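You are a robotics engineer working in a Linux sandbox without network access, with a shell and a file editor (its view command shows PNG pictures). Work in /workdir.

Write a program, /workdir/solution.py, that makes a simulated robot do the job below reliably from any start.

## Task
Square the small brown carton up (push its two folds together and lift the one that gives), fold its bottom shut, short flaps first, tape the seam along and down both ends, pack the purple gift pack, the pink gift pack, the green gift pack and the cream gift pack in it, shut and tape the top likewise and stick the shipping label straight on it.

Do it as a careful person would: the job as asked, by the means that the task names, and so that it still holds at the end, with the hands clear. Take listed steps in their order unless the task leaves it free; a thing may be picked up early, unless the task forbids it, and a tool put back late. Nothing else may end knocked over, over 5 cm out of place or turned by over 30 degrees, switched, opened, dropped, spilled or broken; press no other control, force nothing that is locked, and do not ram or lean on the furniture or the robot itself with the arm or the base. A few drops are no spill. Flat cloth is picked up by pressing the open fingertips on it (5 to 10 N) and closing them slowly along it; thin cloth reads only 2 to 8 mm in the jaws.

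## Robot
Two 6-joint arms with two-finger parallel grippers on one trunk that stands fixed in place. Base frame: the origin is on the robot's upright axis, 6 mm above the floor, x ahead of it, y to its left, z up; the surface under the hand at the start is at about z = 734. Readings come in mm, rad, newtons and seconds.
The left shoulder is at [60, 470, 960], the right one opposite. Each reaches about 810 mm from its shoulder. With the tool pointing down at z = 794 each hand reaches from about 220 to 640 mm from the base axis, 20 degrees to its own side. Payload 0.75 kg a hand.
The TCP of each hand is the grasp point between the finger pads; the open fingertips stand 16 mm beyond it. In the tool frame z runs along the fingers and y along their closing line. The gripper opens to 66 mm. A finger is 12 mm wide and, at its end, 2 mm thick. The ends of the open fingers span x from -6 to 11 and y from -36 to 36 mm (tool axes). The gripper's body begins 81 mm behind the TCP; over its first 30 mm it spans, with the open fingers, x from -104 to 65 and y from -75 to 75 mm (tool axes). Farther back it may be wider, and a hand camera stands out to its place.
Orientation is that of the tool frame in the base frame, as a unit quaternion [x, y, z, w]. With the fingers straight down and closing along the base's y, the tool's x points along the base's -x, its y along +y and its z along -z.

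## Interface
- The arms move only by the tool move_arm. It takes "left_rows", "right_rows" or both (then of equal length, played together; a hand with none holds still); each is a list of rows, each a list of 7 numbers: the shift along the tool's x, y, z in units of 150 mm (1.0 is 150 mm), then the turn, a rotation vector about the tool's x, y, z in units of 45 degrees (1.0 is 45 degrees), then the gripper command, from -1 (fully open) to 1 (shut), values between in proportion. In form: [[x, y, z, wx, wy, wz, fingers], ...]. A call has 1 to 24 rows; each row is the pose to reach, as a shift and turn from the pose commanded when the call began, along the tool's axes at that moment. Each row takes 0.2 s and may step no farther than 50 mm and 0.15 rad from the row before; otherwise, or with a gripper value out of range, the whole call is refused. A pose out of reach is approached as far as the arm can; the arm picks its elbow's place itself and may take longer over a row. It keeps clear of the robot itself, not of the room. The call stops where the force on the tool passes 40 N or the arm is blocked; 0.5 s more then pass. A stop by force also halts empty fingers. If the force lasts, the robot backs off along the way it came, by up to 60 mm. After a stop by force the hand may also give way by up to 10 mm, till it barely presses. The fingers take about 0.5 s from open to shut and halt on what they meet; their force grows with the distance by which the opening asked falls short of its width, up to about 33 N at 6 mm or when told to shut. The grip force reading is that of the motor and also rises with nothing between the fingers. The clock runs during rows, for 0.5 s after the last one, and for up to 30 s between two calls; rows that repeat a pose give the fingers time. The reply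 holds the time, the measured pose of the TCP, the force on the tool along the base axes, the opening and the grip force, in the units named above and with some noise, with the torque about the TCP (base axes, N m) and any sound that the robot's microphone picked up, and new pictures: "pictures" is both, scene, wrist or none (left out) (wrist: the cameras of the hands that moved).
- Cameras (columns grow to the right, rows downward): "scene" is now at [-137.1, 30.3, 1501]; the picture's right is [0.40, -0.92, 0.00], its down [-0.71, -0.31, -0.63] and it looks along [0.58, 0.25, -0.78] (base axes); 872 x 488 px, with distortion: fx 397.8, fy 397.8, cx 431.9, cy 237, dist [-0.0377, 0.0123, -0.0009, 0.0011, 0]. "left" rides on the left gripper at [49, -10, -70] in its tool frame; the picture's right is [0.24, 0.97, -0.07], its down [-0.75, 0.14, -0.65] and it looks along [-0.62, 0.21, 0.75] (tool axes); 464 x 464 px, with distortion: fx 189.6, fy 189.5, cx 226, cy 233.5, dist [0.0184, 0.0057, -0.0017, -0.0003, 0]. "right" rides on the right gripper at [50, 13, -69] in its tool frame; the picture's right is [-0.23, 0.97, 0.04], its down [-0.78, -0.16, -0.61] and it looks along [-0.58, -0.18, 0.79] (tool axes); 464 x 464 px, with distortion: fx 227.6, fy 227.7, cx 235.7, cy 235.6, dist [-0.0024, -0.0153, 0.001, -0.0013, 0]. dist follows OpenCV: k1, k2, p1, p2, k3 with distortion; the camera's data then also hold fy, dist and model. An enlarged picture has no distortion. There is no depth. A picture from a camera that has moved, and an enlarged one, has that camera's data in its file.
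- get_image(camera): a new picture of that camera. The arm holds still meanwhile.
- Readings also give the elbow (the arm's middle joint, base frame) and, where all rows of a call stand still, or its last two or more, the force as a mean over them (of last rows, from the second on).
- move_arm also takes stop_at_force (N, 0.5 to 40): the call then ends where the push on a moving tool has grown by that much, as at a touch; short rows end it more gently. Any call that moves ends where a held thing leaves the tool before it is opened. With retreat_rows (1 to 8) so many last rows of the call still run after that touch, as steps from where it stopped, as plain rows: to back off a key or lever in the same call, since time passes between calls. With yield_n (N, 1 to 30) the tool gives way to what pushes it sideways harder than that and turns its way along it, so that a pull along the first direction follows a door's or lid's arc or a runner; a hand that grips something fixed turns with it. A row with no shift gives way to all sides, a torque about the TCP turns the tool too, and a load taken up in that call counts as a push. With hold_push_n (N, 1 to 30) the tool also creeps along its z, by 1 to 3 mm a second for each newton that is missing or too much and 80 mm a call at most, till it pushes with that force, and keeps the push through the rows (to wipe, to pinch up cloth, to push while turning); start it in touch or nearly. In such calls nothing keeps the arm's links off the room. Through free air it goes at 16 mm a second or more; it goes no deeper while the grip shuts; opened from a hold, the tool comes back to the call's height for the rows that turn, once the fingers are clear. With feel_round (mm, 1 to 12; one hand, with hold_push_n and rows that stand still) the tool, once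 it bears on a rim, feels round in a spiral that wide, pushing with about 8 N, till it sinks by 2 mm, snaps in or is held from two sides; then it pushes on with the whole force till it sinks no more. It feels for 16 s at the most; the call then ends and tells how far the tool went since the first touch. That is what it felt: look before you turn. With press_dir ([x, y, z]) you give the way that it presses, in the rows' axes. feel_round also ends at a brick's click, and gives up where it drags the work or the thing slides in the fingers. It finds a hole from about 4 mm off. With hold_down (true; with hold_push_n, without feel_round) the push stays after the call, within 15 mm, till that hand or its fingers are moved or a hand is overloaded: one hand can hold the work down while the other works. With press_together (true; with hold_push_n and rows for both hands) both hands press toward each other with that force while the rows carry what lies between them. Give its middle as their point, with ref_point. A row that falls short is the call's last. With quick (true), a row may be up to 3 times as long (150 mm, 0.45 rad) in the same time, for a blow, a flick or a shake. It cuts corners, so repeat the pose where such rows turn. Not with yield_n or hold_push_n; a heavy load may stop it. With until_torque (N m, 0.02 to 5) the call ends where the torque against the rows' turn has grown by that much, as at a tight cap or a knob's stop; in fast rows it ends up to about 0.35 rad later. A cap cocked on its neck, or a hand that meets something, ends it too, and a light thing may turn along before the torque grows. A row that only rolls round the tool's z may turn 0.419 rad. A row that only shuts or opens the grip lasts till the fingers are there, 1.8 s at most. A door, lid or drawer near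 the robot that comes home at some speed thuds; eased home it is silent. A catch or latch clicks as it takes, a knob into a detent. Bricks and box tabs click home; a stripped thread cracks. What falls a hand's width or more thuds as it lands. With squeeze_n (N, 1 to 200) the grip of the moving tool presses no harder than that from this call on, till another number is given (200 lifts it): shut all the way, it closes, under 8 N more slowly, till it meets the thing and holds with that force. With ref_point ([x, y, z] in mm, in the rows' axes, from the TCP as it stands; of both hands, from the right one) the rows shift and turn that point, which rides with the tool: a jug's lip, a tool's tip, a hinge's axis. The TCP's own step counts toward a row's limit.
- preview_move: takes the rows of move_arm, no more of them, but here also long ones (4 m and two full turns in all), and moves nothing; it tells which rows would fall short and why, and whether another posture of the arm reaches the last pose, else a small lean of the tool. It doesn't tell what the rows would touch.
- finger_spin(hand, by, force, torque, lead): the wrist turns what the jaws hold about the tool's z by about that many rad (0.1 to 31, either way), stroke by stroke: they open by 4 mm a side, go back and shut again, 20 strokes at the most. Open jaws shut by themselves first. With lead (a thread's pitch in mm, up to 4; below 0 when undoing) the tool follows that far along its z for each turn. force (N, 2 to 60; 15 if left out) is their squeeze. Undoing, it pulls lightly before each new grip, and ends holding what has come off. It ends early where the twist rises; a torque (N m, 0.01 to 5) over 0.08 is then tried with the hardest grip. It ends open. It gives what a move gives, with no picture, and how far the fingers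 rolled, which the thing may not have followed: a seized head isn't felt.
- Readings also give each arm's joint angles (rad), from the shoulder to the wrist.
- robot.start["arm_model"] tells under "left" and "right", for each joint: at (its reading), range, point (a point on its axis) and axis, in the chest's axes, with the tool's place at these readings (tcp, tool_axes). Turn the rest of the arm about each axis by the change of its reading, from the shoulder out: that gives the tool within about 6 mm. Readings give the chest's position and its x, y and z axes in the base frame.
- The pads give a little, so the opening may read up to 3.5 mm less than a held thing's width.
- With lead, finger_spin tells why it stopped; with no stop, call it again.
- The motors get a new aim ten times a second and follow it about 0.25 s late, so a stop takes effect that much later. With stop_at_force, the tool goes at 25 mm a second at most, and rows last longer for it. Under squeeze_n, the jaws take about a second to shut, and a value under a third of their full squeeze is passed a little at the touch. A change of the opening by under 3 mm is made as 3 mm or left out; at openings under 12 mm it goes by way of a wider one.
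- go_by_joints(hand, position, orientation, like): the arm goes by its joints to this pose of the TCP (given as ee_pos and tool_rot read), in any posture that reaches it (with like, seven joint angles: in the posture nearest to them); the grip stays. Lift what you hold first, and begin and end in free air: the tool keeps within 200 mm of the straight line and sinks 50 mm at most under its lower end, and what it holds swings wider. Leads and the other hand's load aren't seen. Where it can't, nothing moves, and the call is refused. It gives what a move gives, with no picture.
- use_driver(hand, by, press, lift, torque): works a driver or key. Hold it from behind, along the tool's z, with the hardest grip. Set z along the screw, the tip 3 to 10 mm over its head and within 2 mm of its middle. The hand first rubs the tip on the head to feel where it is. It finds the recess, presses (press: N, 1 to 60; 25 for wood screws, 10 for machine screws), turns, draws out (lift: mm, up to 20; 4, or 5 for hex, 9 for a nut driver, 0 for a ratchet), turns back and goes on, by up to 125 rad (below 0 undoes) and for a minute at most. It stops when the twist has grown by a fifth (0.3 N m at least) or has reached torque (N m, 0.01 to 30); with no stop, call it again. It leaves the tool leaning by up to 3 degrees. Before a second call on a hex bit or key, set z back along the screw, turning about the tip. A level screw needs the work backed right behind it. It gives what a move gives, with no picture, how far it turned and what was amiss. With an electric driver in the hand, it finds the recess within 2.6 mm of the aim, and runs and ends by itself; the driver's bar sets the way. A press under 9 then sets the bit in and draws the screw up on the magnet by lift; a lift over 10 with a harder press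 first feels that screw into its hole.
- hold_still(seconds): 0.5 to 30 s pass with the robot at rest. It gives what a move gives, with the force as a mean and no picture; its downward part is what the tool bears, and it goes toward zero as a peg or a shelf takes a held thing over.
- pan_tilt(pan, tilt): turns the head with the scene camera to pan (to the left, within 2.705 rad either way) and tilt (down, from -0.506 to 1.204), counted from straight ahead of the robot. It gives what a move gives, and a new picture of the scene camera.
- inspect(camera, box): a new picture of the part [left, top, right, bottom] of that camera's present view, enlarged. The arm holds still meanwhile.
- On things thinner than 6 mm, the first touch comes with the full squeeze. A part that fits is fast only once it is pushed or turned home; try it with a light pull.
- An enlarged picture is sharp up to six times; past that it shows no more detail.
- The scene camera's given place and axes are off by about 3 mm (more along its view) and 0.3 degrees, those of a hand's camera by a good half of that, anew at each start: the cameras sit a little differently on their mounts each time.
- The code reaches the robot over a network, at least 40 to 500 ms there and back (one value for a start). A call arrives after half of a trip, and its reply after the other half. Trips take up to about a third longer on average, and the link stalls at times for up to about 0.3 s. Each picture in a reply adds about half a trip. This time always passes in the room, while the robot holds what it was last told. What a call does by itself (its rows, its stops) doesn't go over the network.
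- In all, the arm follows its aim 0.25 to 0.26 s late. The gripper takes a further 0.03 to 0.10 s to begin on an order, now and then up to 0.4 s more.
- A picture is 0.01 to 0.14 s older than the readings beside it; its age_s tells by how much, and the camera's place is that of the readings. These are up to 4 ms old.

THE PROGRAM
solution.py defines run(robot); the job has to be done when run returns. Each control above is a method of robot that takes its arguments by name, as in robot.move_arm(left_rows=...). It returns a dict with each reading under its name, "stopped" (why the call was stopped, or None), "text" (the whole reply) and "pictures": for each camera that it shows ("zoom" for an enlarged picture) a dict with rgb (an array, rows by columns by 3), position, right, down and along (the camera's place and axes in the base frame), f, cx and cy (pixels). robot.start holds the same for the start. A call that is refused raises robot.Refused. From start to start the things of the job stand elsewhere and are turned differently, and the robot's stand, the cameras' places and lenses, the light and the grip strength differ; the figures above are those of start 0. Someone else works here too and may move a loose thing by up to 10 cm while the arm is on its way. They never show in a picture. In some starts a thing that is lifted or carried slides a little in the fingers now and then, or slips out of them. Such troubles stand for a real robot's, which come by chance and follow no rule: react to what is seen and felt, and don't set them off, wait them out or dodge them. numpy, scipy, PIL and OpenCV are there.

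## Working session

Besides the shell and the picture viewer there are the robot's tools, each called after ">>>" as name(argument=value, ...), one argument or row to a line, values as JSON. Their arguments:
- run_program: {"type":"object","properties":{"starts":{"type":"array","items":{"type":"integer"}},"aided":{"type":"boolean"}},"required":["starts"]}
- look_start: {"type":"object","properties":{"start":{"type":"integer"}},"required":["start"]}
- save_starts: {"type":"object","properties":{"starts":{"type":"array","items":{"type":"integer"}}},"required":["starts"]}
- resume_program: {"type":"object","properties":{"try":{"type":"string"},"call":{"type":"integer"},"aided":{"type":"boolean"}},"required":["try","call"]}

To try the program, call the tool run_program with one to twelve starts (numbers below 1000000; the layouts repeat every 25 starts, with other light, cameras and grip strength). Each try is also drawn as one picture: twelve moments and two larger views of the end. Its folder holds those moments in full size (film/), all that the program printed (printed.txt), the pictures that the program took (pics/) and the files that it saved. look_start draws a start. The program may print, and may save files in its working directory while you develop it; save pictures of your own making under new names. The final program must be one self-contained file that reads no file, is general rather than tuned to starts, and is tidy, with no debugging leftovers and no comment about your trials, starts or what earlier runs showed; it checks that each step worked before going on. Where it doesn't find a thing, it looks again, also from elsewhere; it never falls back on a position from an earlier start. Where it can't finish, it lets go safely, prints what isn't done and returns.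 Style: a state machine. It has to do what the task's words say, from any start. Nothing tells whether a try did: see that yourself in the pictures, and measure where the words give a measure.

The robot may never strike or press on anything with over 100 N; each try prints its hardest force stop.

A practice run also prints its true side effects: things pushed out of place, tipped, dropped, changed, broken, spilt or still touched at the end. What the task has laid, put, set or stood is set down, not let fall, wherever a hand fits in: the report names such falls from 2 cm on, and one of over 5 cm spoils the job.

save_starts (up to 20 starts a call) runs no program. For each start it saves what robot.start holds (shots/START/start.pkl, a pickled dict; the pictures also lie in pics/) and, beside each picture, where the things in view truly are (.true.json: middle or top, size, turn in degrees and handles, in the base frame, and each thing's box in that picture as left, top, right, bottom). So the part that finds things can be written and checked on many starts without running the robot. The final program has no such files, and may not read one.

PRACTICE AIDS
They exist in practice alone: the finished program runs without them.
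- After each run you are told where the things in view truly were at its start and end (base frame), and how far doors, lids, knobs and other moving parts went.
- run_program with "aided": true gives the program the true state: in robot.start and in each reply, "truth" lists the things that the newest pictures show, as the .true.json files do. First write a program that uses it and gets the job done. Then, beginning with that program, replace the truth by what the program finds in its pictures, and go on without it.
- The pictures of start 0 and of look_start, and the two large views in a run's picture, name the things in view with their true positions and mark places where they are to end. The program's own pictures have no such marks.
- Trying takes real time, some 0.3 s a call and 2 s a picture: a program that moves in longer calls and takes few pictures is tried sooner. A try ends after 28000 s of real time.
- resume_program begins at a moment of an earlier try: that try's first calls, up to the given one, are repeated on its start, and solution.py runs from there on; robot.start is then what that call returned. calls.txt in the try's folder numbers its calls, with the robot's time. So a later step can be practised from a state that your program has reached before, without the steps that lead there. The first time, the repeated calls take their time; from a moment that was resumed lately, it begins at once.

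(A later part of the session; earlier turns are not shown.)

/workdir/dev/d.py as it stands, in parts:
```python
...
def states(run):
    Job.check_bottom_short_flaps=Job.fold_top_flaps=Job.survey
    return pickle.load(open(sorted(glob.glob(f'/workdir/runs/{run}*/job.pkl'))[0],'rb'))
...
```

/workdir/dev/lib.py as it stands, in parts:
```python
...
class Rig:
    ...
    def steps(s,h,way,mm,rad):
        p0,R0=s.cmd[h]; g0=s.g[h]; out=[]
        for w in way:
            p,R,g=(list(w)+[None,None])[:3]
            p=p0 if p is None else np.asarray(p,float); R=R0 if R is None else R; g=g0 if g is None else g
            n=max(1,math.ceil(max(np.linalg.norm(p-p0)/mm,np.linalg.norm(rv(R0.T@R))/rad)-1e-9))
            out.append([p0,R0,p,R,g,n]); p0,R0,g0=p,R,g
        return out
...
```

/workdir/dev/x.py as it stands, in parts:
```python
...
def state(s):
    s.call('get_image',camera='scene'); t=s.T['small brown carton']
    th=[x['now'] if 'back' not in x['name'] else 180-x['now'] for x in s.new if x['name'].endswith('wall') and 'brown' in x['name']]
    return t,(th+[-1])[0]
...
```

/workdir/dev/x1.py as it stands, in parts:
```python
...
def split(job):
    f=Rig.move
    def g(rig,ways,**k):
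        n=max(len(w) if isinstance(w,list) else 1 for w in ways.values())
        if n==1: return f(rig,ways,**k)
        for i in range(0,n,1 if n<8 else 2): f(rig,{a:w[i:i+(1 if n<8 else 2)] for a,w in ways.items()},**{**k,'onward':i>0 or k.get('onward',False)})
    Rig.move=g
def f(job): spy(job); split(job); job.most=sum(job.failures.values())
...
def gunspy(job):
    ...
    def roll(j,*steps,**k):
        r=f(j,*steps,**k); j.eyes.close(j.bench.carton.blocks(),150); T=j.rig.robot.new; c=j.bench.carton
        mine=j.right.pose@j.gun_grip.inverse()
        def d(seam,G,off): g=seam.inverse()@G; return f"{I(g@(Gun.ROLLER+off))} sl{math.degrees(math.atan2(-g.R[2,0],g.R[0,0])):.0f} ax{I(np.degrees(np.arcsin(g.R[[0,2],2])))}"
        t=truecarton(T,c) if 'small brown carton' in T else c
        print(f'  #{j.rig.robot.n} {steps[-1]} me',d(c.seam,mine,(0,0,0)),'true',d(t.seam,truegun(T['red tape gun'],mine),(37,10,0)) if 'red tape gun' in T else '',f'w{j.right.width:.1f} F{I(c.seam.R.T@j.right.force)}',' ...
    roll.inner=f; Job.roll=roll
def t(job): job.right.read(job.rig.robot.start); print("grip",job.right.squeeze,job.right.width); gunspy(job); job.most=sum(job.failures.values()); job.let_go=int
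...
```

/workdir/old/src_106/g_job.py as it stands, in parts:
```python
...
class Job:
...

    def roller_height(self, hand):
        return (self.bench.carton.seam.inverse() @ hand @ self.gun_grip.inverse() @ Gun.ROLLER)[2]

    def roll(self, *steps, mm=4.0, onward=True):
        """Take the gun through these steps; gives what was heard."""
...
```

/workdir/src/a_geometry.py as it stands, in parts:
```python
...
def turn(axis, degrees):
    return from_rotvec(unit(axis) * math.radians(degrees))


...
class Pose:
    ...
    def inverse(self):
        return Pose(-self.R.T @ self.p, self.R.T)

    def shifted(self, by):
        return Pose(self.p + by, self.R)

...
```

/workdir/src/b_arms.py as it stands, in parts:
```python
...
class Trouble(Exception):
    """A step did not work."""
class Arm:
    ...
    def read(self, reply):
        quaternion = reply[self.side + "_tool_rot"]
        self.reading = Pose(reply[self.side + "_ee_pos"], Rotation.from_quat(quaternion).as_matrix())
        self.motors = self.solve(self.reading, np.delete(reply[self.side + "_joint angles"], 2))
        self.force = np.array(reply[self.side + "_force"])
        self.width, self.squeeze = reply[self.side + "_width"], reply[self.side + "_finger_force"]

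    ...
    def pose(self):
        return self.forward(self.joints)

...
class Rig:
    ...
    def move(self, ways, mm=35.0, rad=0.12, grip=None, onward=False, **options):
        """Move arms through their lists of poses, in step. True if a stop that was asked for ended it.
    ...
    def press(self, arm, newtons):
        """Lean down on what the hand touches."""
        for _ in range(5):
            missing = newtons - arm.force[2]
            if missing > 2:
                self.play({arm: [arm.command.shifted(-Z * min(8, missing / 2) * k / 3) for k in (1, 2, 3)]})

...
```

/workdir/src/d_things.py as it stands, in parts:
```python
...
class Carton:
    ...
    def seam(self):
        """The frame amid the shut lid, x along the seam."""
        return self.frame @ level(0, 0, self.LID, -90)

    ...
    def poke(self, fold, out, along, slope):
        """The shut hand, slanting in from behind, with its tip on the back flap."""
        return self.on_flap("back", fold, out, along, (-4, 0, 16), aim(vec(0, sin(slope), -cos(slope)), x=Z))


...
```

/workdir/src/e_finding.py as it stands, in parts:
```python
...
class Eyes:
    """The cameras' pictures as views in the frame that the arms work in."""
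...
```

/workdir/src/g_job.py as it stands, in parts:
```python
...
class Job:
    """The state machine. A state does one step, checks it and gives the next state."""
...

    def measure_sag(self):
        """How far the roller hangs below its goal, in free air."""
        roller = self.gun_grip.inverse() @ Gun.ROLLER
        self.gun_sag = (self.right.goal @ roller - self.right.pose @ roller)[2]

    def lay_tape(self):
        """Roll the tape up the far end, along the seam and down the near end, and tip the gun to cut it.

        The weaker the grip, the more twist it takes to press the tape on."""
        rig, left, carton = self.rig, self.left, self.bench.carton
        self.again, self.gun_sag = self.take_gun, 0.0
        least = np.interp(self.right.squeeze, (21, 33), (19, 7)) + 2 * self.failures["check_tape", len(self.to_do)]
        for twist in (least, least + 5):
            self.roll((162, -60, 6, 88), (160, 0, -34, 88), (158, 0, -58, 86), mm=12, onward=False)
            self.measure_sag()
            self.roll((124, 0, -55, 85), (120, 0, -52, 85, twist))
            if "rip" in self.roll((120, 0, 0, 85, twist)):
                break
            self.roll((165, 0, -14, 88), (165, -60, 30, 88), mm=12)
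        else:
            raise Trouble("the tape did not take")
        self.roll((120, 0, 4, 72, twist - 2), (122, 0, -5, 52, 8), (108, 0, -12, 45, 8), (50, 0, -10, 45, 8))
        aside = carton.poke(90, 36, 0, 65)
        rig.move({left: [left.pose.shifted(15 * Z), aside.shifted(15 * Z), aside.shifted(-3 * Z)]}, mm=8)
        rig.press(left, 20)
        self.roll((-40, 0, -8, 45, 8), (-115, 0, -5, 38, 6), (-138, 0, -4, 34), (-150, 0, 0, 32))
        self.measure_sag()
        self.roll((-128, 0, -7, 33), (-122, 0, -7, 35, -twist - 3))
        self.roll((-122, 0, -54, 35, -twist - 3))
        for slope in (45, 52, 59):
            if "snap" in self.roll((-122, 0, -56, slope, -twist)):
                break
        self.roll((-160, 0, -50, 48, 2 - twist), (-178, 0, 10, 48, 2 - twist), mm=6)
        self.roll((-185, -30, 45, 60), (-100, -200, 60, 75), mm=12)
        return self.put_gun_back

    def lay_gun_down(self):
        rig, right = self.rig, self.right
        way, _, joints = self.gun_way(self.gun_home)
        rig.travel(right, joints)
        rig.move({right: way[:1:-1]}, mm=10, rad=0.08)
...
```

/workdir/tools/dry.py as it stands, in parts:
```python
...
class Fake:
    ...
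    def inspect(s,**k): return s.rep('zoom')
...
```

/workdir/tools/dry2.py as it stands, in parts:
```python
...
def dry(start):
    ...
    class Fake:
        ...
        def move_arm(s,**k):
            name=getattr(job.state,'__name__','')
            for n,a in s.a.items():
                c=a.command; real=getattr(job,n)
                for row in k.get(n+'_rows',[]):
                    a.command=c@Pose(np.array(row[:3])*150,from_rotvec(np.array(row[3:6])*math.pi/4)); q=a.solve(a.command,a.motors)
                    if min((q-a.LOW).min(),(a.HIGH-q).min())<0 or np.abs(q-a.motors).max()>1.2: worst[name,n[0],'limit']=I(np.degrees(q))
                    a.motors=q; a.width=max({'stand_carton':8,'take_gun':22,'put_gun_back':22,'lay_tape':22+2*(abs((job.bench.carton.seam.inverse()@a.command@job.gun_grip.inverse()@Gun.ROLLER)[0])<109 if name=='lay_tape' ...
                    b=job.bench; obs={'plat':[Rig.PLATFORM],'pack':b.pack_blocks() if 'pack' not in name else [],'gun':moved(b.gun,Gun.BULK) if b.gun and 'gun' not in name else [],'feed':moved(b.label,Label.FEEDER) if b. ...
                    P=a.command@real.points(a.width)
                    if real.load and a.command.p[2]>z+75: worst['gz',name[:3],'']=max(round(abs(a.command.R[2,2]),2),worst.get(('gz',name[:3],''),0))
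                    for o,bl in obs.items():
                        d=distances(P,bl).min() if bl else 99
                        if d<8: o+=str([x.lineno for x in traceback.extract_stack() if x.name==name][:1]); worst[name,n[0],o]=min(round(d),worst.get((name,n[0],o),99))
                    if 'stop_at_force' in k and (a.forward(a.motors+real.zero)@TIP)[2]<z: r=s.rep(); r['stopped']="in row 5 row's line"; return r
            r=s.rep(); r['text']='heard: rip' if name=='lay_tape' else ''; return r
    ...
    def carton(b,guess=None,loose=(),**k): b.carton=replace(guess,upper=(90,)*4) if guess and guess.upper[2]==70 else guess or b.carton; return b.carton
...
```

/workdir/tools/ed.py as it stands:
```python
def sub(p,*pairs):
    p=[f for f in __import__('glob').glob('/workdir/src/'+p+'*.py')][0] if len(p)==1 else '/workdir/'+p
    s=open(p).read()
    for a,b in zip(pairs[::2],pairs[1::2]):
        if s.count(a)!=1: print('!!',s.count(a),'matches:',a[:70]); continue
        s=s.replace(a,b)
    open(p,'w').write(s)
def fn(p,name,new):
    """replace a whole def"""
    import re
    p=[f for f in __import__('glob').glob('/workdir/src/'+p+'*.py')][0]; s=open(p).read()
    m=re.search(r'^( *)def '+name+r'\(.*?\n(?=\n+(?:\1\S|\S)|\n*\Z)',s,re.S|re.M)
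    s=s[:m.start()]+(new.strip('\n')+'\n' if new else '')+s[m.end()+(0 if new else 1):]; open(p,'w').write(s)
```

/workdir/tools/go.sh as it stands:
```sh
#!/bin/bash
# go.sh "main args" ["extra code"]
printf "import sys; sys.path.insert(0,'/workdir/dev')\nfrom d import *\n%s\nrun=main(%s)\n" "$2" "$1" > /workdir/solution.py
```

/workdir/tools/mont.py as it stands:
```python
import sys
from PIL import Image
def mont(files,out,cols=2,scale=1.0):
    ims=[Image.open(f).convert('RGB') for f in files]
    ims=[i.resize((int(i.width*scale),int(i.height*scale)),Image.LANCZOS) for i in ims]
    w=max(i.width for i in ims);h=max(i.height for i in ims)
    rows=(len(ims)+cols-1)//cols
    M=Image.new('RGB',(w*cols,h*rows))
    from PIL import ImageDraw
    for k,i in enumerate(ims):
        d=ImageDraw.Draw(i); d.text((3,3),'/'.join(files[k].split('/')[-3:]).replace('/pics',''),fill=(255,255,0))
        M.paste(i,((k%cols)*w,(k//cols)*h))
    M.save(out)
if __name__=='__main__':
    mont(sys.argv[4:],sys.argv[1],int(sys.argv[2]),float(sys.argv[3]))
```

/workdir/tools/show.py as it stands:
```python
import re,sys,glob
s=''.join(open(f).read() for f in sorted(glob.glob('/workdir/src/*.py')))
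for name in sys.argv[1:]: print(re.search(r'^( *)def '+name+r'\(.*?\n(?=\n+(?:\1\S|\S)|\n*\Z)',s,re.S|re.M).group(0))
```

View /workdir/v/a.png

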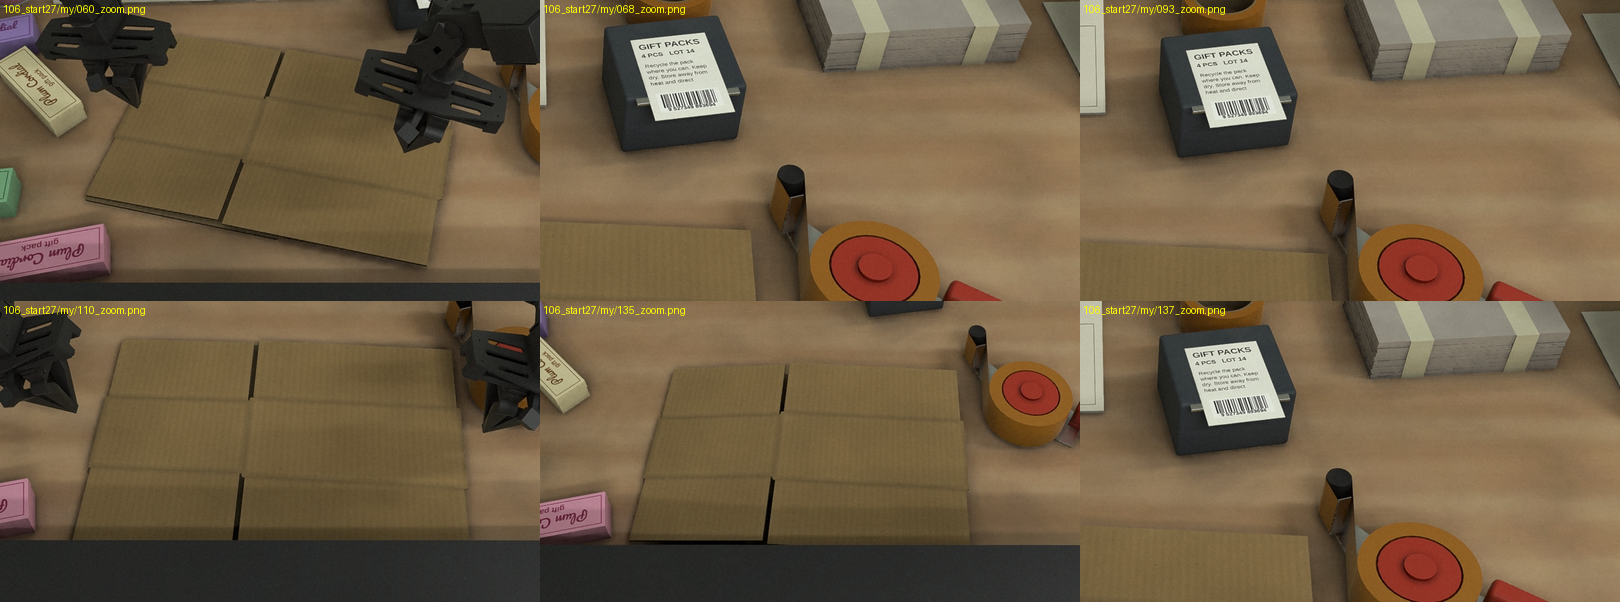

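```bash
cd /workdir && cd tools && python3 - <<'E'
from ed import *
fn('g','measure_sag','''
    def roller_height(self, hand):
        return (self.bench.carton.seam.inverse() @ hand @ self.gun_grip.inverse() @ Gun.ROLLER)[2]
''')
fn('g','lay_tape','''
    def lay_tape(self):
        """Roll the tape up the far end, along the seam and down the near end, and tip the gun to cut it.

        The weaker the grip, the more twist it takes. How far the lid pries the jaws open tells the roller's true height."""
        rig, left, right = self.rig, self.left, self.right
        self.again, self.gun_sag, handle = self.take_gun, 0.0, right.width
        least = np.interp(right.squeeze, (21, 33), (19, 7)) + 2 * self.failures["check_tape", len(self.to_do)]
        for twist in (least, least + 5):
            self.roll((162, -60, 6, 86), (160, 0, -34, 85), (158, 0, -60, 82), mm=12, onward=False)
            self.gun_sag = self.roller_height(right.goal) - self.roller_height(right.pose)
            self.roll((124, 0, -58, 81), (120, 0, -56, 81, twist))
            if "rip" in self.roll((120, 0, -32, 77, twist), (120, 0, -10, 66, twist)):
                break
            self.roll((165, 0, -14, 80), (165, -60, 30, 85), mm=12)
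        else:
            raise Trouble("the tape did not take")
        self.roll((118, 0, -4, 52, 4 + twist / 2), (106, 0, -12, 45, 8), (50, 0, -11, 45, 8))
        aside = self.bench.carton.poke(90, 36, 0, 65)
        rig.move({left: [left.pose.shifted(15 * Z), aside.shifted(15 * Z), aside.shifted(-3 * Z)]}, mm=8)
        rig.press(left, 20)
        self.roll((-40, 0, -9, 45, 8), (-100, 0, -7, 39, 7))
        higher = 8 - 7.6 * (right.width - handle) - self.roller_height(right.pose)
        self.gun_sag -= higher
        self.roll((-120, 0, -6, 37, 5), (-138, 0, -6, 34), (-150, 0, -4, 32))
        self.gun_sag = self.roller_height(right.goal) - self.roller_height(right.pose) - higher
        self.roll((-128, 0, -14, 33), (-122, 0, -13, 35, -twist - 3))
        self.roll((-122, 0, -54, 35, -twist - 3))
        for slope in (45, 52, 59):
            if "snap" in self.roll((-122, 0, -56, slope, -twist)):
                break
        self.roll((-160, 0, -50, 48, 2 - twist), (-178, 0, 10, 48, 2 - twist), mm=6)
        self.roll((-185, -30, 45, 60), (-100, -200, 60, 75), mm=12)
        return self.put_gun_back
''')
sub('dev/x1.py','{steps[-1]} me','{I(steps[-1])} me')
E
cd ..; sed -n 1,130p src/e_finding.py
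```

```text
# ---------------------------------------------------------------- finding things

def ramp(values, low, high):
    return np.clip((values - low) / (high - low), 0, 1).astype(np.float32)


def likely(view, places, image, share=0.4):
    """Those places round which the image is strong."""
    strength = view.at(view.pixels(places), cv2.GaussianBlur(image, (0, 0), 12 * view.scale(places.mean(0))))
    return places[strength >= share * strength.max()]


def slide(views, shape, frame, reaches=(7.0, 4.0, 2.0, 1.2), rise=0.01):
    """Refine the place and the turn of a rigid thing that stands level, and its height within about `rise` mm."""
    def placed(numbers):
        return frame.turned(Z, numbers[3]).shifted(numbers[:3])

    numbers, share = fit(views, lambda n: moved(placed(n), shape), (0, 0, 0, 0), (15, 15, rise, 10), reaches)
    return placed(numbers), share


def white_tone(view, table):
    """The tone of white paper, from the brightest things at the back of the bench."""
    tones = view.at(view.pixels(grid(250, 400, 8) + (720, 50, table)), cv2.GaussianBlur(view.tones, (0, 0), 1.0))
    return np.median(tones[tones[:, 0] >= np.percentile(tones[:, 0], 92)], axis=0)


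def likeness(view, tone, spread):
    apart = (cv2.GaussianBlur(view.tones, (0, 0), 1.2) - tone) / spread
    return np.exp(-0.5 * (apart ** 2).sum(-1)).astype(np.float32)


def dark_lines(view, places):
    """An image that is strong near thin dark lines, such as slots and print."""
    patch = np.ones((2 * round(6 * view.scale(places.mean(0))) + 1,) * 2, np.uint8)
    lines = cv2.morphologyEx(cv2.GaussianBlur(view.tones[..., 0], (0, 0), 0.6), cv2.MORPH_BLACKHAT, patch)
    return 0.15 + ramp(cv2.dilate(lines, patch), 0.08, 0.3)


def find_flat_carton(view, white, places):
    brown = likeness(view, white + (-0.5, 0.25, 0.33), (0.3, 0.15, 0.14))
    slots = np.array([(x, -50, 8) for x in (-125, -100, -75, 75, 100, 125)])
    paint = [(grid(120, 180, 30) - 85 * Y, brown), (slots, dark_lines(view, places))]
    shape = Carton.lying(Pose(), 2).blocks()
    _, base = search(view, shape, places, range(-48, 49, 4), 12, paint)
    return search(view, shape, grid(10, 10, 5) + base.p, base.yaw + np.arange(-4, 4.1), 5, paint)


def find_pack(view, tone, size, places):
    suits = likeness(view, tone, (0.2, 0.12, 0.08))
    around = np.array([*[(x, y, 0) for x in (-40, 0, 40) for y in (-45, 45)], (-90, 0, 0), (90, 0, 0)])
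    paint = [(grid(56, 16, 16), suits), (around, 1 - suits), (grid(36, 4, 6), dark_lines(view, places))]
    return search(view, Pack.shape(size), likely(view, places, suits, 0.2), range(-90, 90, 9), 6, paint)


def find_gun(view, places):
    red = ramp(view.tones[..., 1], 0.7, 1.2)
    return search(view, Gun.SHAPE, likely(view, places, red, 0.6), range(-180, 180, 5), 7, [(Gun.RED, red)])


def find_label(view, places):
    tones = cv2.GaussianBlur(view.tones, (0, 0), 1.0)
    middle = np.median(view.at(view.pixels(places))[:, 0])
    white, dark = ramp(tones[..., 0], middle, middle + 0.4), ramp(tones[..., 0], middle, middle - 0.4)
    paint = [(Label.WHITE, white), (Label.DARK, dark)]
    return search(view, [*Label.EDGE, Label.FEEDER], likely(view, places, white), range(-48, 49, 8), 7, paint)


def label_stands_out(view, label):
    """How much brighter it is where the label would be than round that place."""
    inside, outside = (np.median(view.at(view.pixels(label @ points))[:, 0]) for points in (Label.WHITE, Label.DARK))
    return inside - outside


def find_stuck_label(view, place):
    """The label near its place on the lid, and the share of its edges found."""
    label = max((place.shifted(by) for by in grid(40, 40, 8)),
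                key=lambda frame: view.at(view.pixels(frame @ grid(54, 36, 6)))[:, 0].mean())
    label, share = slide([view.unprinted(label.p)], Label.EDGE, label, (14, 9, 5, 3, 2))
    return label, share * (label_stands_out(view, label) > 0.25)


def find_lying_carton(views, base, reach):
    """The base and the corner angle of a half open carton near `base`, and the share of its edges found."""
    corners = range(2, 63, 6)
    for step in (10, 4):
        yaws = base.yaw + np.arange(-3, 4) * step / 2.5
        found = [(*search(views[0], Carton.lying(Pose(), corner).blocks(), grid(reach, reach, step) + base.p, yaws, step), corner)
                 for corner in corners]
        _, base, corner = max(found, key=lambda f: f[0])
        reach, corners = 12, np.arange(max(2, corner - 4), corner + 5, 2)
    numbers, share = fit(views, lambda n: Carton.lying(level(*n[:4]), n[4]).blocks(),
                         (*base.p, base.yaw, corner), (10, 10, 0.2, 5, 5))
    return level(*numbers[:4]), numbers[4], share


def find_carton(views, guess, reach, loose):
    """A standing carton within `reach` mm of a guess, and the share of its edges found.

    The flaps numbered in `loose` are looked for anew; the others are about as in the guess."""
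    view, frame = views[0], guess.frame
    corners = [guess.corner] if abs(guess.corner - 90) < 5 else np.arange(max(8, guess.corner - 30), guess.corner + 31, 5)
    for step in (8, 4) if reach > 30 else (4,):
        turns = round(reach / step / 1.5)
        found = [(*search(view, replace(guess, frame=Pose(), corner=corner).blocks(), grid(reach, reach, step) + frame.p,
                          frame.yaw + np.arange(-turns, turns + 1) * step / 2.5, step), corner) for corner in corners]
        _, frame, corner = max(found, key=lambda f: f[0])
        reach, corners = 12, [c for c in corners if abs(c - corner) < 9]
    carton = replace(guess, frame=frame, corner=corner)
    for index in loose:
        carton = find_flap(view, carton, index)

    def build(numbers):
        return Carton(level(*numbers[:4]), numbers[4], tuple(numbers[5:9]), guess.lower, tuple(numbers[9:]))

    numbers, share = fit(views, lambda n: build(n).blocks(), (*frame.p, frame.yaw, corner, *carton.upper, *guess.tape),
                         (10, 10, 0.2, 5, 3, 2, 2, 2, 2, 5, 2)[:9 + len(guess.tape)])
    return build(numbers), share


def find_flap(view, carton, index):
    """The carton with one upper flap folded as far as the picture shows."""
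    blurred = cv2.GaussianBlur(view.tones, (0, 0), 1.5 * view.scale(carton.frame.p))
    found = []
    for change in range(-45, 46, 3):
        trial = carton.folded({index: carton.upper[index] + change})
        blocks = trial.blocks()[:8]
        edges = Outline(view, [blocks[index]]).of([blocks[index]])
        edges = edges[view.sees(edges.mean(1), blocks)]
```

>>> resume_program(
  try="106_start29",
  call=471,
  aided=true,
)

```text
start 29: the program ran to its end; ended at 999 s after 53 calls; force stops 0; side effects: none; picture: runs/112_start29/film.png
truly, at the start (base frame, mm): small brown carton middle [349.0, 58.0, 746.0], turned -74.0 degrees; purple gift pack middle [294.0, 342.0, 760.0], turned -81.0 degrees; small brown carton inside top [306.0, 46.0, 833.0], turned -74.0 degrees; pink gift pack middle [384.0, 307.0, 760.0], turned -93.0 degrees; green gift pack middle [513.0, 172.0, 760.0], turned -79.0 degrees; cream gift pack middle [592.0, 333.0, 760.0], turned -57.0 degrees; shipping label middle [596.0, -272.0, 819.0], turned -73.0 degrees; small brown carton back wall middle [396.0, -105.0, 756.0], turned to 178.0 degrees (shut 90.0, open 0.0); small brown carton back bottom flap middle [306.0, -131.0, 756.0], turned to 0.0 degrees (shut 90.0, open 0.0); small brown carton front bottom flap middle [259.0, 32.0, 746.0], turned to 0.0 degrees (shut 90.0, open 0.0); small brown carton left wall middle [339.0, 92.0, 753.0], turned to 2.0 degrees (shut 90.0, open 0.0); small brown carton back top flap middle [486.0, -79.0, 756.0], turned to 0.0 degrees (shut 90.0, open 0.0); small brown carton left bottom flap middle [253.0, 67.0, 753.0], turned to 0.0 degrees (shut 90.0, open 0.0); small brown carton front top flap middle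 [439.0, 84.0, 746.0], turned to 0.0 degrees (shut 90.0, open 0.0); small brown carton left top flap middle [425.0, 117.0, 753.0], turned to 0.0 degrees (shut 90.0, open 0.0); red tape gun middle [354.0, -353.0, 773.0], turned 61.0 degrees
truly, at the end (base frame, mm): small brown carton middle [348.0, -61.0, 796.0], turned 156.0 degrees; purple gift pack middle [330.0, 41.0, 768.0], turned -114.0 degrees; shipping label middle [596.0, -272.0, 819.0], turned -73.0 degrees; red tape gun middle [359.0, -347.0, 773.0], turned 62.0 degrees; white liner pad middle [401.0, -710.0, 758.0], turned -90.0 degrees
truly, parts that move: small brown carton back wall turns from 90 (shut) to 0 (open) degrees: 178 at the start, 88.9 to 178 on the way, 88.9 at the end; small brown carton back bottom flap turns from 90 (shut) to 0 (open) degrees: 0 at the start, 0 to 0 on the way, 0 at the end; small brown carton front bottom flap turns from 90 (shut) to 0 (open) degrees: 0 at the start, 0 to 0 on the way, 0 at the end; small brown carton left wall turns from 90 (shut) to 0 (open) degrees: 2 at the start, 2 to 91.1 on the way, 91.1 at the end; small brown carton back top flap turns from 90 (shut) to 0 (open) degrees: 0 at the start, 0 to 90.3 on the way, 90.3 at the end; small brown carton left bottom flap turns from 90 (shut) to 0 (open) degrees: 0 at the start, 0 to 0 on the way, 0 at the end; small brown carton front top flap turns from 90 (shut) to 0 (open) degrees: 0 at the start, 0 to 90.3 on the way, 90.2 at the end; small brown carton left top flap turns from 90 (shut) to 0 (open) degrees: 0 at the start, 0 to 90 on the way, 90 at the end
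```

```bash
cd /workdir && cat runs/112_start29/out.txt | cut -c1-200; grep -n "def fit" -A45 src/c_vision.py | head -80; grep -n "def lying" -A8 src/d_things.py
```

```text
grip 33.1 21.8
  #473 [158,0,-60,82] me [155,0,-63] sl83 ax[0,0] true [151,12,-54] sl83 ax[3,-3] w21.8 F[1,1,-1]  c [1,-3,-3]
  #475 [120,0,-56,81,7] me [120,-5,-57] sl85 ax[-1,0] true [136,7,-50] sl79 ax[2,-3] w22.7 F[8,6,-8] r c [1,-3,-3]
  #477 [120,0,-10,66,7] me [111,-1,-6] sl71 ax[-1,0] true [127,12,6] sl65 ax[1,-4] w23.0 F[7,7,-6] rrr c [1,-3,-3]
  #480 [50,0,-11,45,8] me [33,5,-7] sl51 ax[0,-1] true [51,13,12] sl44 ax[4,-4] w23.0 F[1,7,-1] rrr c [1,-3,-3]
  #489 [-100,0,-7,39,7] me [-115,4,-9] sl45 ax[0,-1] true [-95,11,13] sl37 ax[4,-4] w23.0 F[2,-5,2] rrrrrr c [1,-3,-3]
  #491 [-150,0,-4,32] me [-153,-2,-16] sl34 ax[0,0] true [-154,1,-12] sl35 ax[3,-2] w21.8 F[3,-5,-3] r c [1,-3,-3]
  #493 [-122,0,-13,35,-10] me [-119,1,-1] sl29 ax[1,0] true [-138,4,-17] sl38 ax[4,-2] w23.7 F[-8,7,-8] r c [1,-3,-3]
  #495 [-122,0,-54,35,-10] me [-119,1,-41] sl28 ax[1,0] true [-136,4,-57] sl37 ax[3,-3] w23.7 F[-3,-5,0] rrrS c [1,-3,-3]
  #497 [-122,0,-56,45,-7] me [-115,0,-49] sl40 ax[0,0] true [-138,4,-62] sl50 ax[2,-3] w24.0 F[-5,5,-9] S c [1,-3,-3]
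  #499 [-178,0,10,48,-5] me [-169,-1,13] sl45 ax[0,0] true [-194,-1,2] sl54 ax[2,-2] w24.0 F[0,0,-9]  c [1,-3,-3]
  #502 [-100,-200,60,75] me [-101,-200,57] sl76 ax[0,0] true [-102,-199,55] sl78 ax[2,-2] w22.1 F[-1,7,-6]  c [1,-3,-3]
@471 lay_tape F18 1s
@502 put_gun_back F18 0s
   #512 swing
@509 check_gun_back F6 1s #514g0.77 #515S0.84[2,3,2]
@515 check_tape F9 1s #516C0.74 #516C0.53[90,90,28,65] #517C0.73 #517T========= #518C0.76 #518T=# #522T=#
@524 END ['stick the label on']
164:def fit(views, build, guess, spread, reaches=(7.0, 4.0, 2.0, 1.2), head_start=0.0):
165-    """Adjust the numbers that `build` turns into cuboids till their edges lie on those of the pictures.
166-
167-    Gives the numbers and the share of the edges that were found."""
168-    guess, spread = np.array(guess, float), np.array(spread, float)
169-    numbers = guess + head_start
170-    for reach in reaches:
171-        blocks = build(numbers)
172-        outlines = [(view, Outline(view, blocks)) for view in views]
173-        found = [(view, line, *view.edges(line.of(blocks), reach)) for view, line in outlines if len(line.owners)]
174-        if not found:
175-            return numbers, 0.0
176-        weights = np.concatenate([f[4] for f in found])
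177-
178-        def misses(trial):
179-            built = np.asarray(build(trial))
180-            return np.concatenate([((view.pixels(line.of(built)).mean(1) - spot) * across).sum(1) / (across ** 2).sum(1)
181-                                   for view, line, spot, across, _ in found])
182-
183-        miss = misses(numbers)
184-        slopes = np.column_stack([(misses(numbers + nudge) - miss) / 0.01 for nudge in np.diag(0.01 * spread)])
185-        change = np.zeros(len(numbers))
186-        for _ in range(12):
187-            trust = weights / ((0.35 * reach) ** 2 + (miss + slopes @ change) ** 2)
188-            change = np.linalg.solve(slopes.T * trust @ slopes + np.eye(len(change)),
189-                                     (guess - numbers) / spread - slopes.T @ (trust * miss))
190-        numbers = numbers + change * spread
191-    return numbers, (weights * (np.abs(misses(numbers)) < reach)).sum() / (len(weights) + 3)
192-
21:    def lying(base, corner):
22-        """The carton as it lies on its front wall; `base` is on the table under that wall's middle."""
23-        middle = vec(sin(corner), -cos(corner), 0) * Carton.SHORT / 2 + X * Carton.CARD
24-        return Carton(base @ Pose(R=aim(-X, y=Y)) @ Pose(middle), corner)
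25-
26-    @property
27-    def seam(self):
28-        """The frame amid the shut lid, x along the seam."""
29-        return self.frame @ level(0, 0, self.LID, -90)
```

```bash
cd /workdir && python3 tools/show.py find_tape; grep -n "tape" src/d_things.py; cat > tools/tapeoff.py <<'E'
import sys; sys.path.insert(0,'/workdir/dev'); from d import *
for R in sorted(sum((glob.glob(f'/workdir/runs/{r}*') for r in sys.argv[1:]),[])):
    S=states(R.split('/')[-1]); o=[]
    for k in sorted(S):
        j=pickle.loads(S[k])
        if j.state and j.state.__name__ in('flip_carton','clear_feeder') and j.bench.carton.tape: o.append(I(j.bench.carton.tape))
    e=[I(turn(Z,25)@eval(x)) for x in re.findall(r'rollerErr(\S+)',open(R+'/out.txt').read())]
    print(R.split('/')[-1],*o,'err',*e[:3])
E
OMP_NUM_THREADS=1 python3 tools/tapeoff.py 104_ 106_
```

```text
def find_tape(view, face, places):
    """For places along a face's x axis: whether there is tape to the left of it, and whether to the right."""
    spots = face @ np.array([[(x, y, 0) for y in (-60, 60, -7, 7)] for x in places], float)
    warmth = view.at(view.pixels(spots), cv2.GaussianBlur(view.tones, (0, 0), 1.5))[..., 1:].sum(-1)
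    card = np.median(warmth[:, :2], axis=0).max()
    return warmth[:, 2:] > card + 0.25

9:    `tape`, where there is some on the lid, how far it lies beside the seam and askew to it."""
15:    tape: tuple = ()
46:        """Four upper flaps, four walls and four lower flaps, each in the order of SIDES, and the tape."""
55:        tape = [block(self.seam @ level(0, self.tape[0], 0, self.tape[1]), (self.LONG + 8, 48, 5))] if self.tape else []
56:        return uppers + walls + lowers + tape
98:    """The tape gun's shape. Its frame lies amid the roll: x away from the handle, z up as it lies."""
104_start0 [-1,0] [-1,0] err [4,-5,-1] [2,-19,-2] [4,-5,-1]
104_start1 [-1,0] [-1,-1] err [7,-3,-2] [7,-1,-2]
104_start10 [-1,0] [-1,0] err [4,0,0] [3,-2,0]
104_start11 [-1,0] [-1,0] err [5,6,0] [4,5,-1]
104_start4 [-1,0] [-1,0] err [3,4,1] [2,7,0]
104_start6 err [13,-5,-12] [15,-3,-12] [14,-4,-12]
106_start27 err
106_start28 [-1,0] [-1,0] err [7,2,0] [5,2,0]
106_start29 [-1,0] [-1,0] err [4,-1,-1] [2,-5,-3] [4,-2,-3]
106_start30 [-1,0] [-1,0] err [1,0,1] [0,1,1]
106_start31 [-1,0] [-1,0] err [4,1,-3] [6,2,-3]
106_start32 err [2,-6,0] [3,-5,0] [1,-3,1]
106_start33 [-1,0] [-1,0] err [6,8,2] [7,8,2]
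```

```bash
cd /workdir && python3 tools/mont.py v/a.png 2 0.8 runs/112_start29/my/516_zoom.png runs/106_start29/my/587_zoom.png
```

```text
(no output)
```

View /workdir/v/a.png

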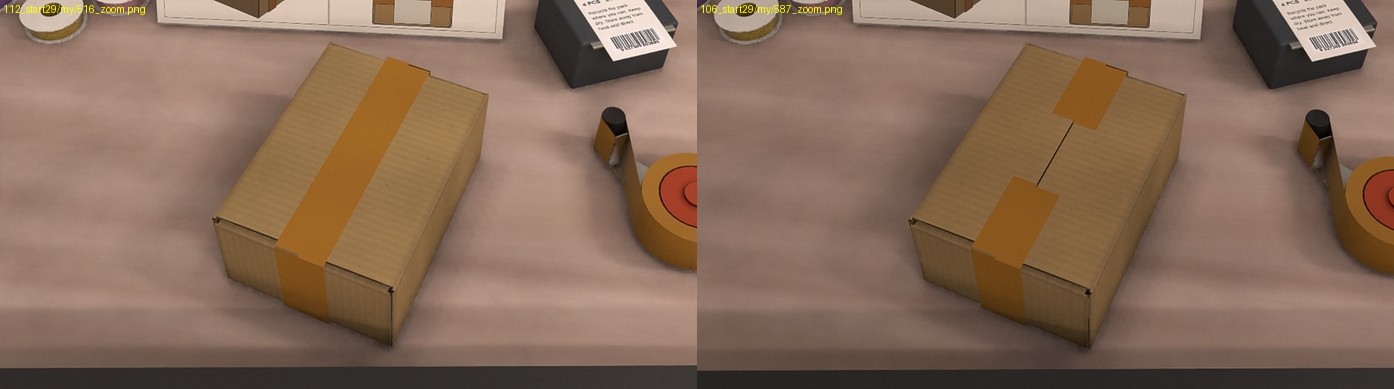

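```bash
cd /workdir && cd tools && python3 - <<'E'
from ed import *
sub('g','self.roll((118, 0, -4, 52, 4 + twist / 2), (106, 0, -12, 45, 8), (50, 0, -11, 45, 8))','self.roll((118, -3, -4, 52, 4 + twist / 2), (106, -6, -12, 45, 8), (50, -6, -11, 45, 8))',
'self.roll((-40, 0, -9, 45, 8), (-100, 0, -7, 39, 7))','self.roll((-40, -6, -9, 45, 8), (-100, -4, -7, 39, 7))',
'self.roll((124, 0, -58, 81), (120, 0, -56, 81, twist))','self.roll((124, 3, -58, 81), (120, 4, -56, 81, twist))','(120, 0, -32, 77, twist), (120, 0, -10, 66, twist)','(120, 2, -32, 77, twist), (120, 1, -10, 66, twist)')
E
cd ..; cat >> dev/x1.py <<'E'
def t4(job):
    t(job); f=Job.gun_hand; Job.gun_hand=lambda j,x,y,*a: f(j,x,y-(110-x)*0.17*(-125<x<110 and y>-50),*a)
    g=Job.roll
    def roll(j,*st,**k):
        if st[-1][0]==-100 and st[-1][1]>-50: return ''.join(g(j,(x,-6,-9,45,8)) for x in (20,-10,-40,-70,-100))
        return g(j,*st,**k)
    Job.roll=roll
E
tools/go.sh "resume=('106_start29',471),until='clear_feeder',hook=t4" "from x1 import *"; python3 tools/show.py search seek edges
```

```text
def search(view, shape, places, yaws, step, paint=()):
    """Where among the places, and how turned, a shape best matches a picture: the score and the frame.

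    The score is that of its edges, times that of `paint`: pairs of the shape's points and an image of
    how well each pixel would suit them. What is hidden counts little."""
    middle = places.mean(0)
    blurred = cv2.GaussianBlur(view.tones, (0, 0), max(0.6, 0.35 * step * view.scale(middle)))
    shown = 1 - cv2.dilate(view.hidden(), None, iterations=round(step * view.scale(middle)))
    bare = copy.copy(view)
    bare.screens = []

    def mean(values, points):
        seen = view.at(view.pixels(points), shown)
        return (values * seen).mean(1) / (0.2 + 0.8 * seen.mean(1))

    best = []
    for yaw in yaws:
        frame, shifts, scores = level(*middle, yaw), places - middle, np.ones(len(places))
        for points, image in paint:
            spots = frame @ points + shifts[:, None]
            scores *= mean(view.at(view.pixels(spots), image), spots)
        shifts, scores = (values[scores >= 0.4 * scores.max()] for values in (shifts, scores))
        segments = Outline(bare, moved(frame, shape), 40.0).of(moved(frame, shape)) + shifts[:, None, None]
        scores *= mean(view.contrast(segments, blurred, 0.7 * step), segments.mean(-2)) / (1 + 4 / segments.shape[1])
        best.append((scores.max(), frame.shifted(shifts[scores.argmax()])))
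    return max(best, key=lambda found: found[0])

    def seek(self, name, finder):
        """What the finder finds in the scene; where it finds nothing, the head turns to look again."""
        found = finder(self.scene())
        for head in self.ASIDE:
            if found is None:
                found = finder(self.scene(head))
                self.scene(self.AHEAD)
        if found is None:
            raise Trouble(f"the {name} is not to be seen")
        return found

    def edges(self, segments, reach):
        """For each segment the edge within `reach` mm: its pixel, the way across it and its strength."""
        along, across = self.strips(segments, 16)
        offsets = np.linspace(-1, 1, 41) * (reach + 2 / np.linalg.norm(across, axis=-1, keepdims=True))
        profile = self.at(along[:, None] + offsets[:, :, None, None] * across[:, None, None]).mean(2)
        slope = np.linalg.norm(ndimage.gaussian_filter1d(profile, 2.0, axis=1, order=1, mode="nearest"), axis=-1)
        best = (slope * np.exp(-np.linspace(-1, 1, 41) ** 2)).argmax(1)
        rows = np.arange(len(best))
        for _ in range(4):
            near = np.clip(best[:, None] + (-1, 0, 1), 0, 40)
            best = near[rows, slope[rows[:, None], near].argmax(1)]
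        step = 7 * slope[rows, best]
        return along.mean(1) + offsets[rows, best, None] * across, across, step ** 2 / (step ** 2 + 0.05 ** 2)
```

>>> resume_program(
  try="106_start29",
  call=471,
  aided=true,
)

```text
start 29: the program ran to its end; ended at 1005 s after 61 calls; force stops 0; side effects: none; picture: runs/113_start29/film.png
truly, at the start (base frame, mm): small brown carton middle [349.0, 58.0, 746.0], turned -74.0 degrees; purple gift pack middle [294.0, 342.0, 760.0], turned -81.0 degrees; small brown carton inside top [306.0, 46.0, 833.0], turned -74.0 degrees; pink gift pack middle [384.0, 307.0, 760.0], turned -93.0 degrees; green gift pack middle [513.0, 172.0, 760.0], turned -79.0 degrees; cream gift pack middle [592.0, 333.0, 760.0], turned -57.0 degrees; shipping label middle [596.0, -272.0, 819.0], turned -73.0 degrees; small brown carton back wall middle [396.0, -105.0, 756.0], turned to 178.0 degrees (shut 90.0, open 0.0); small brown carton back bottom flap middle [306.0, -131.0, 756.0], turned to 0.0 degrees (shut 90.0, open 0.0); small brown carton front bottom flap middle [259.0, 32.0, 746.0], turned to 0.0 degrees (shut 90.0, open 0.0); small brown carton left wall middle [339.0, 92.0, 753.0], turned to 2.0 degrees (shut 90.0, open 0.0); small brown carton back top flap middle [486.0, -79.0, 756.0], turned to 0.0 degrees (shut 90.0, open 0.0); small brown carton left bottom flap middle [253.0, 67.0, 753.0], turned to 0.0 degrees (shut 90.0, open 0.0); small brown carton front top flap middle [439.0, 84.0, 746.0], turned to 0.0 degrees (shut 90.0, open 0.0); small brown carton left top flap middle [425.0, 117.0, 753.0], turned to 0.0 degrees (shut 90.0, open 0.0); red tape gun middle [354.0, -353.0, 773.0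], turned 61.0 degrees
truly, at the end (base frame, mm): small brown carton middle [348.0, -61.0, 796.0], turned 156.0 degrees; purple gift pack middle [330.0, 41.0, 768.0], turned -114.0 degrees; cream gift pack middle [374.0, 22.0, 797.0], turned -113.0 degrees; shipping label middle [596.0, -272.0, 819.0], turned -73.0 degrees; red tape gun middle [361.0, -343.0, 773.0], turned 61.0 degrees; white liner pad middle [401.0, -710.0, 758.0], turned -90.0 degrees
truly, parts that move: small brown carton back wall turns from 90 (shut) to 0 (open) degrees: 178 at the start, 88.9 to 178 on the way, 88.9 at the end; small brown carton back bottom flap turns from 90 (shut) to 0 (open) degrees: 0 at the start, 0 to 0 on the way, 0 at the end; small brown carton front bottom flap turns from 90 (shut) to 0 (open) degrees: 0 at the start, 0 to 0 on the way, 0 at the end; small brown carton left wall turns from 90 (shut) to 0 (open) degrees: 2 at the start, 2 to 91.1 on the way, 91.1 at the end; small brown carton back top flap turns from 90 (shut) to 0 (open) degrees: 0 at the start, 0 to 89.6 on the way, 89.6 at the end; small brown carton left bottom flap turns from 90 (shut) to 0 (open) degrees: 0 at the start, 0 to 0 on the way, 0 at the end; small brown carton front top flap turns from 90 (shut) to 0 (open) degrees: 0 at the start, 0 to 90.3 on the way, 90.1 at the end; small brown carton left top flap turns from 90 (shut) to 0 (open) degrees: 0 at the start, 0 to 90 on the way, 89.9 at the end
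```

```bash
cd /workdir && cat runs/113_start29/out.txt | cut -c1-170
```

```text
grip 33.1 21.8
  #473 [158,0,-60,82] me [155,0,-63] sl83 ax[0,0] true [150,11,-60] sl83 ax[4,-3] w21.8 F[1,1,-1]  c [1,-3,-3]
  #475 [120,4,-56,81,7] me [119,-1,-57] sl85 ax[-1,0] true [134,11,-56] sl80 ax[1,-3] w22.7 F[7,5,-8] r c [1,-3,-3]
  #477 [120,1,-10,66,7] me [116,-4,-13] sl71 ax[-1,1] true [135,8,-9] sl65 ax[1,-3] w22.7 F[9,8,-9] rrS c [1,-3,-3]
  #480 [50,-6,-11,45,8] me [32,-11,-8] sl52 ax[0,-2] true [65,1,13] sl41 ax[4,-5] w24.0 F[1,7,-1] rrr c [1,-3,-3]
  #488 [20,-6,-9,45,8] me [1,-17,-8] sl52 ax[0,-2] true [34,-6,13] sl41 ax[4,-5] w24.0 F[2,6,-3] rr c [1,-3,-3]
  #490 [-10,-6,-9,45,8] me [-29,-21,-8] sl52 ax[0,-1] true [3,-11,12] sl41 ax[3,-5] w24.0 F[1,7,-2] r c [1,-3,-3]
  #492 [-40,-6,-9,45,8] me [-58,-25,-8] sl52 ax[0,-2] true [-25,-16,13] sl41 ax[4,-5] w24.0 F[0,6,-1]  c [1,-3,-3]
  #494 [-70,-6,-9,45,8] me [-88,-30,-7] sl52 ax[0,-2] true [-54,-21,12] sl41 ax[4,-5] w24.0 F[1,2,0]  c [1,-3,-3]
  #496 [-100,-6,-9,45,8] me [-117,-37,-7] sl52 ax[0,-2] true [-81,-28,13] sl41 ax[4,-5] w24.0 F[4,-4,2]  c [1,-3,-3]
  #499 [-150,0,-4,32] me [-153,-2,-5] sl33 ax[0,0] true [-145,-11,-2] sl33 ax[-1,0] w21.8 F[4,-5,-1] rS c [1,-3,-3]
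  #501 [-122,0,-13,35,-10] me [-120,-38,9] sl29 ax[1,-1] true [-137,-43,-18] sl41 ax[1,-2] w24.6 F[-8,6,-7]  c [1,-3,-3]
  #503 [-122,0,-54,35,-10] me [-118,-39,-33] sl29 ax[1,0] true [-137,-46,-61] sl41 ax[1,-1] w24.6 F[-3,-4,0]  c [1,-3,-3]
  #505 [-122,0,-56,45,-7] me [-113,-40,-39] sl40 ax[0,0] true [-138,-46,-63] sl52 ax[0,-1] w25.0 F[-5,4,-8] S c [1,-3,-3]
  #507 [-178,0,10,48,-5] me [-169,-2,21] sl45 ax[0,0] true [-192,-11,2] sl55 ax[0,0] w24.3 F[0,1,-9]  c [1,-3,-3]
  #510 [-100,-200,60,75] me [-102,-201,66] sl76 ax[0,0] true [-105,-208,56] sl79 ax[2,0] w22.1 F[-3,6,-5]  c [1,-3,-3]
@471 lay_tape F18 1s
@510 put_gun_back F19 0s
   #520 swing
@517 check_gun_back F6 1s #522g0.77 #523S0.82[2,3,2]
check_tape: tape covers 53% of the seam, 0% and 100% of the ends
@523 check_tape F10 1s #524C0.69 #524C0.63[90,90,87,90] #525C0.69 #525T##....................<====## #526C0.70 #526T...... #530T=#
@532 END ['shut and tape its top']
```

```bash
cd /workdir; cat > /tmp/t.py <<'E'
import sys; sys.path.insert(0,'/workdir/dev'); from d import *
import inspect; print(inspect.getsource(draw)); print(inspect.getsource(tile)); print(inspect.getsource(Eyes.close))
E
python3 /tmp/t.py; python3 tools/mont.py v/a.png 2 0.9 runs/107_start32/my/200_zoom.png runs/113_start29/my/510_zoom.png
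```

```text
def draw(view,blocks,rgb,col=(0,255,0),sc=1):
    im=rgb if rgb.shape[1]!=view.size[0] else cv2.resize(rgb,None,fx=sc,fy=sc)
    o=Outline(view,blocks,12.)
    for a,b in (view.pixels(o.of(blocks))+.5)*sc-.5:
        b=(a+b)/2; cv2.line(im,tuple(int(v*16) for v in a),tuple(int(v*16) for v in b),col,1,cv2.LINE_AA,4)
    return im

def tile(ims,cols,path='/workdir/v/a.png',sc=1):
    h=max(i.shape[0] for i in ims); w=max(i.shape[1] for i in ims); o=np.zeros((h*((len(ims)-1)//cols+1),w*cols,3),np.uint8)
    for k,i in enumerate(ims): o[k//cols*h:k//cols*h+i.shape[0],k%cols*w:k%cols*w+i.shape[1]]=i
    Image.fromarray(cv2.resize(o,None,fx=sc,fy=sc,interpolation=cv2.INTER_AREA)).save(path)

    def close(self, blocks, margin=40.0):
        """An enlarged view of some cuboids."""
        corners = np.concatenate([CORNERS @ solid.T for solid in blocks])
        pixels, margin = self.wide.pixels(corners), margin * self.wide.scale(corners.mean(0))
        low = np.clip(pixels.min(0) - margin, 0, self.wide.size - 40)
        high = np.clip(pixels.max(0) + margin, low + 30, self.wide.size - 1)
        return self.view(self.rig.call("inspect", camera="scene", box=[int(v) for v in (*low, *high)])["pictures"]["zoom"])
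```

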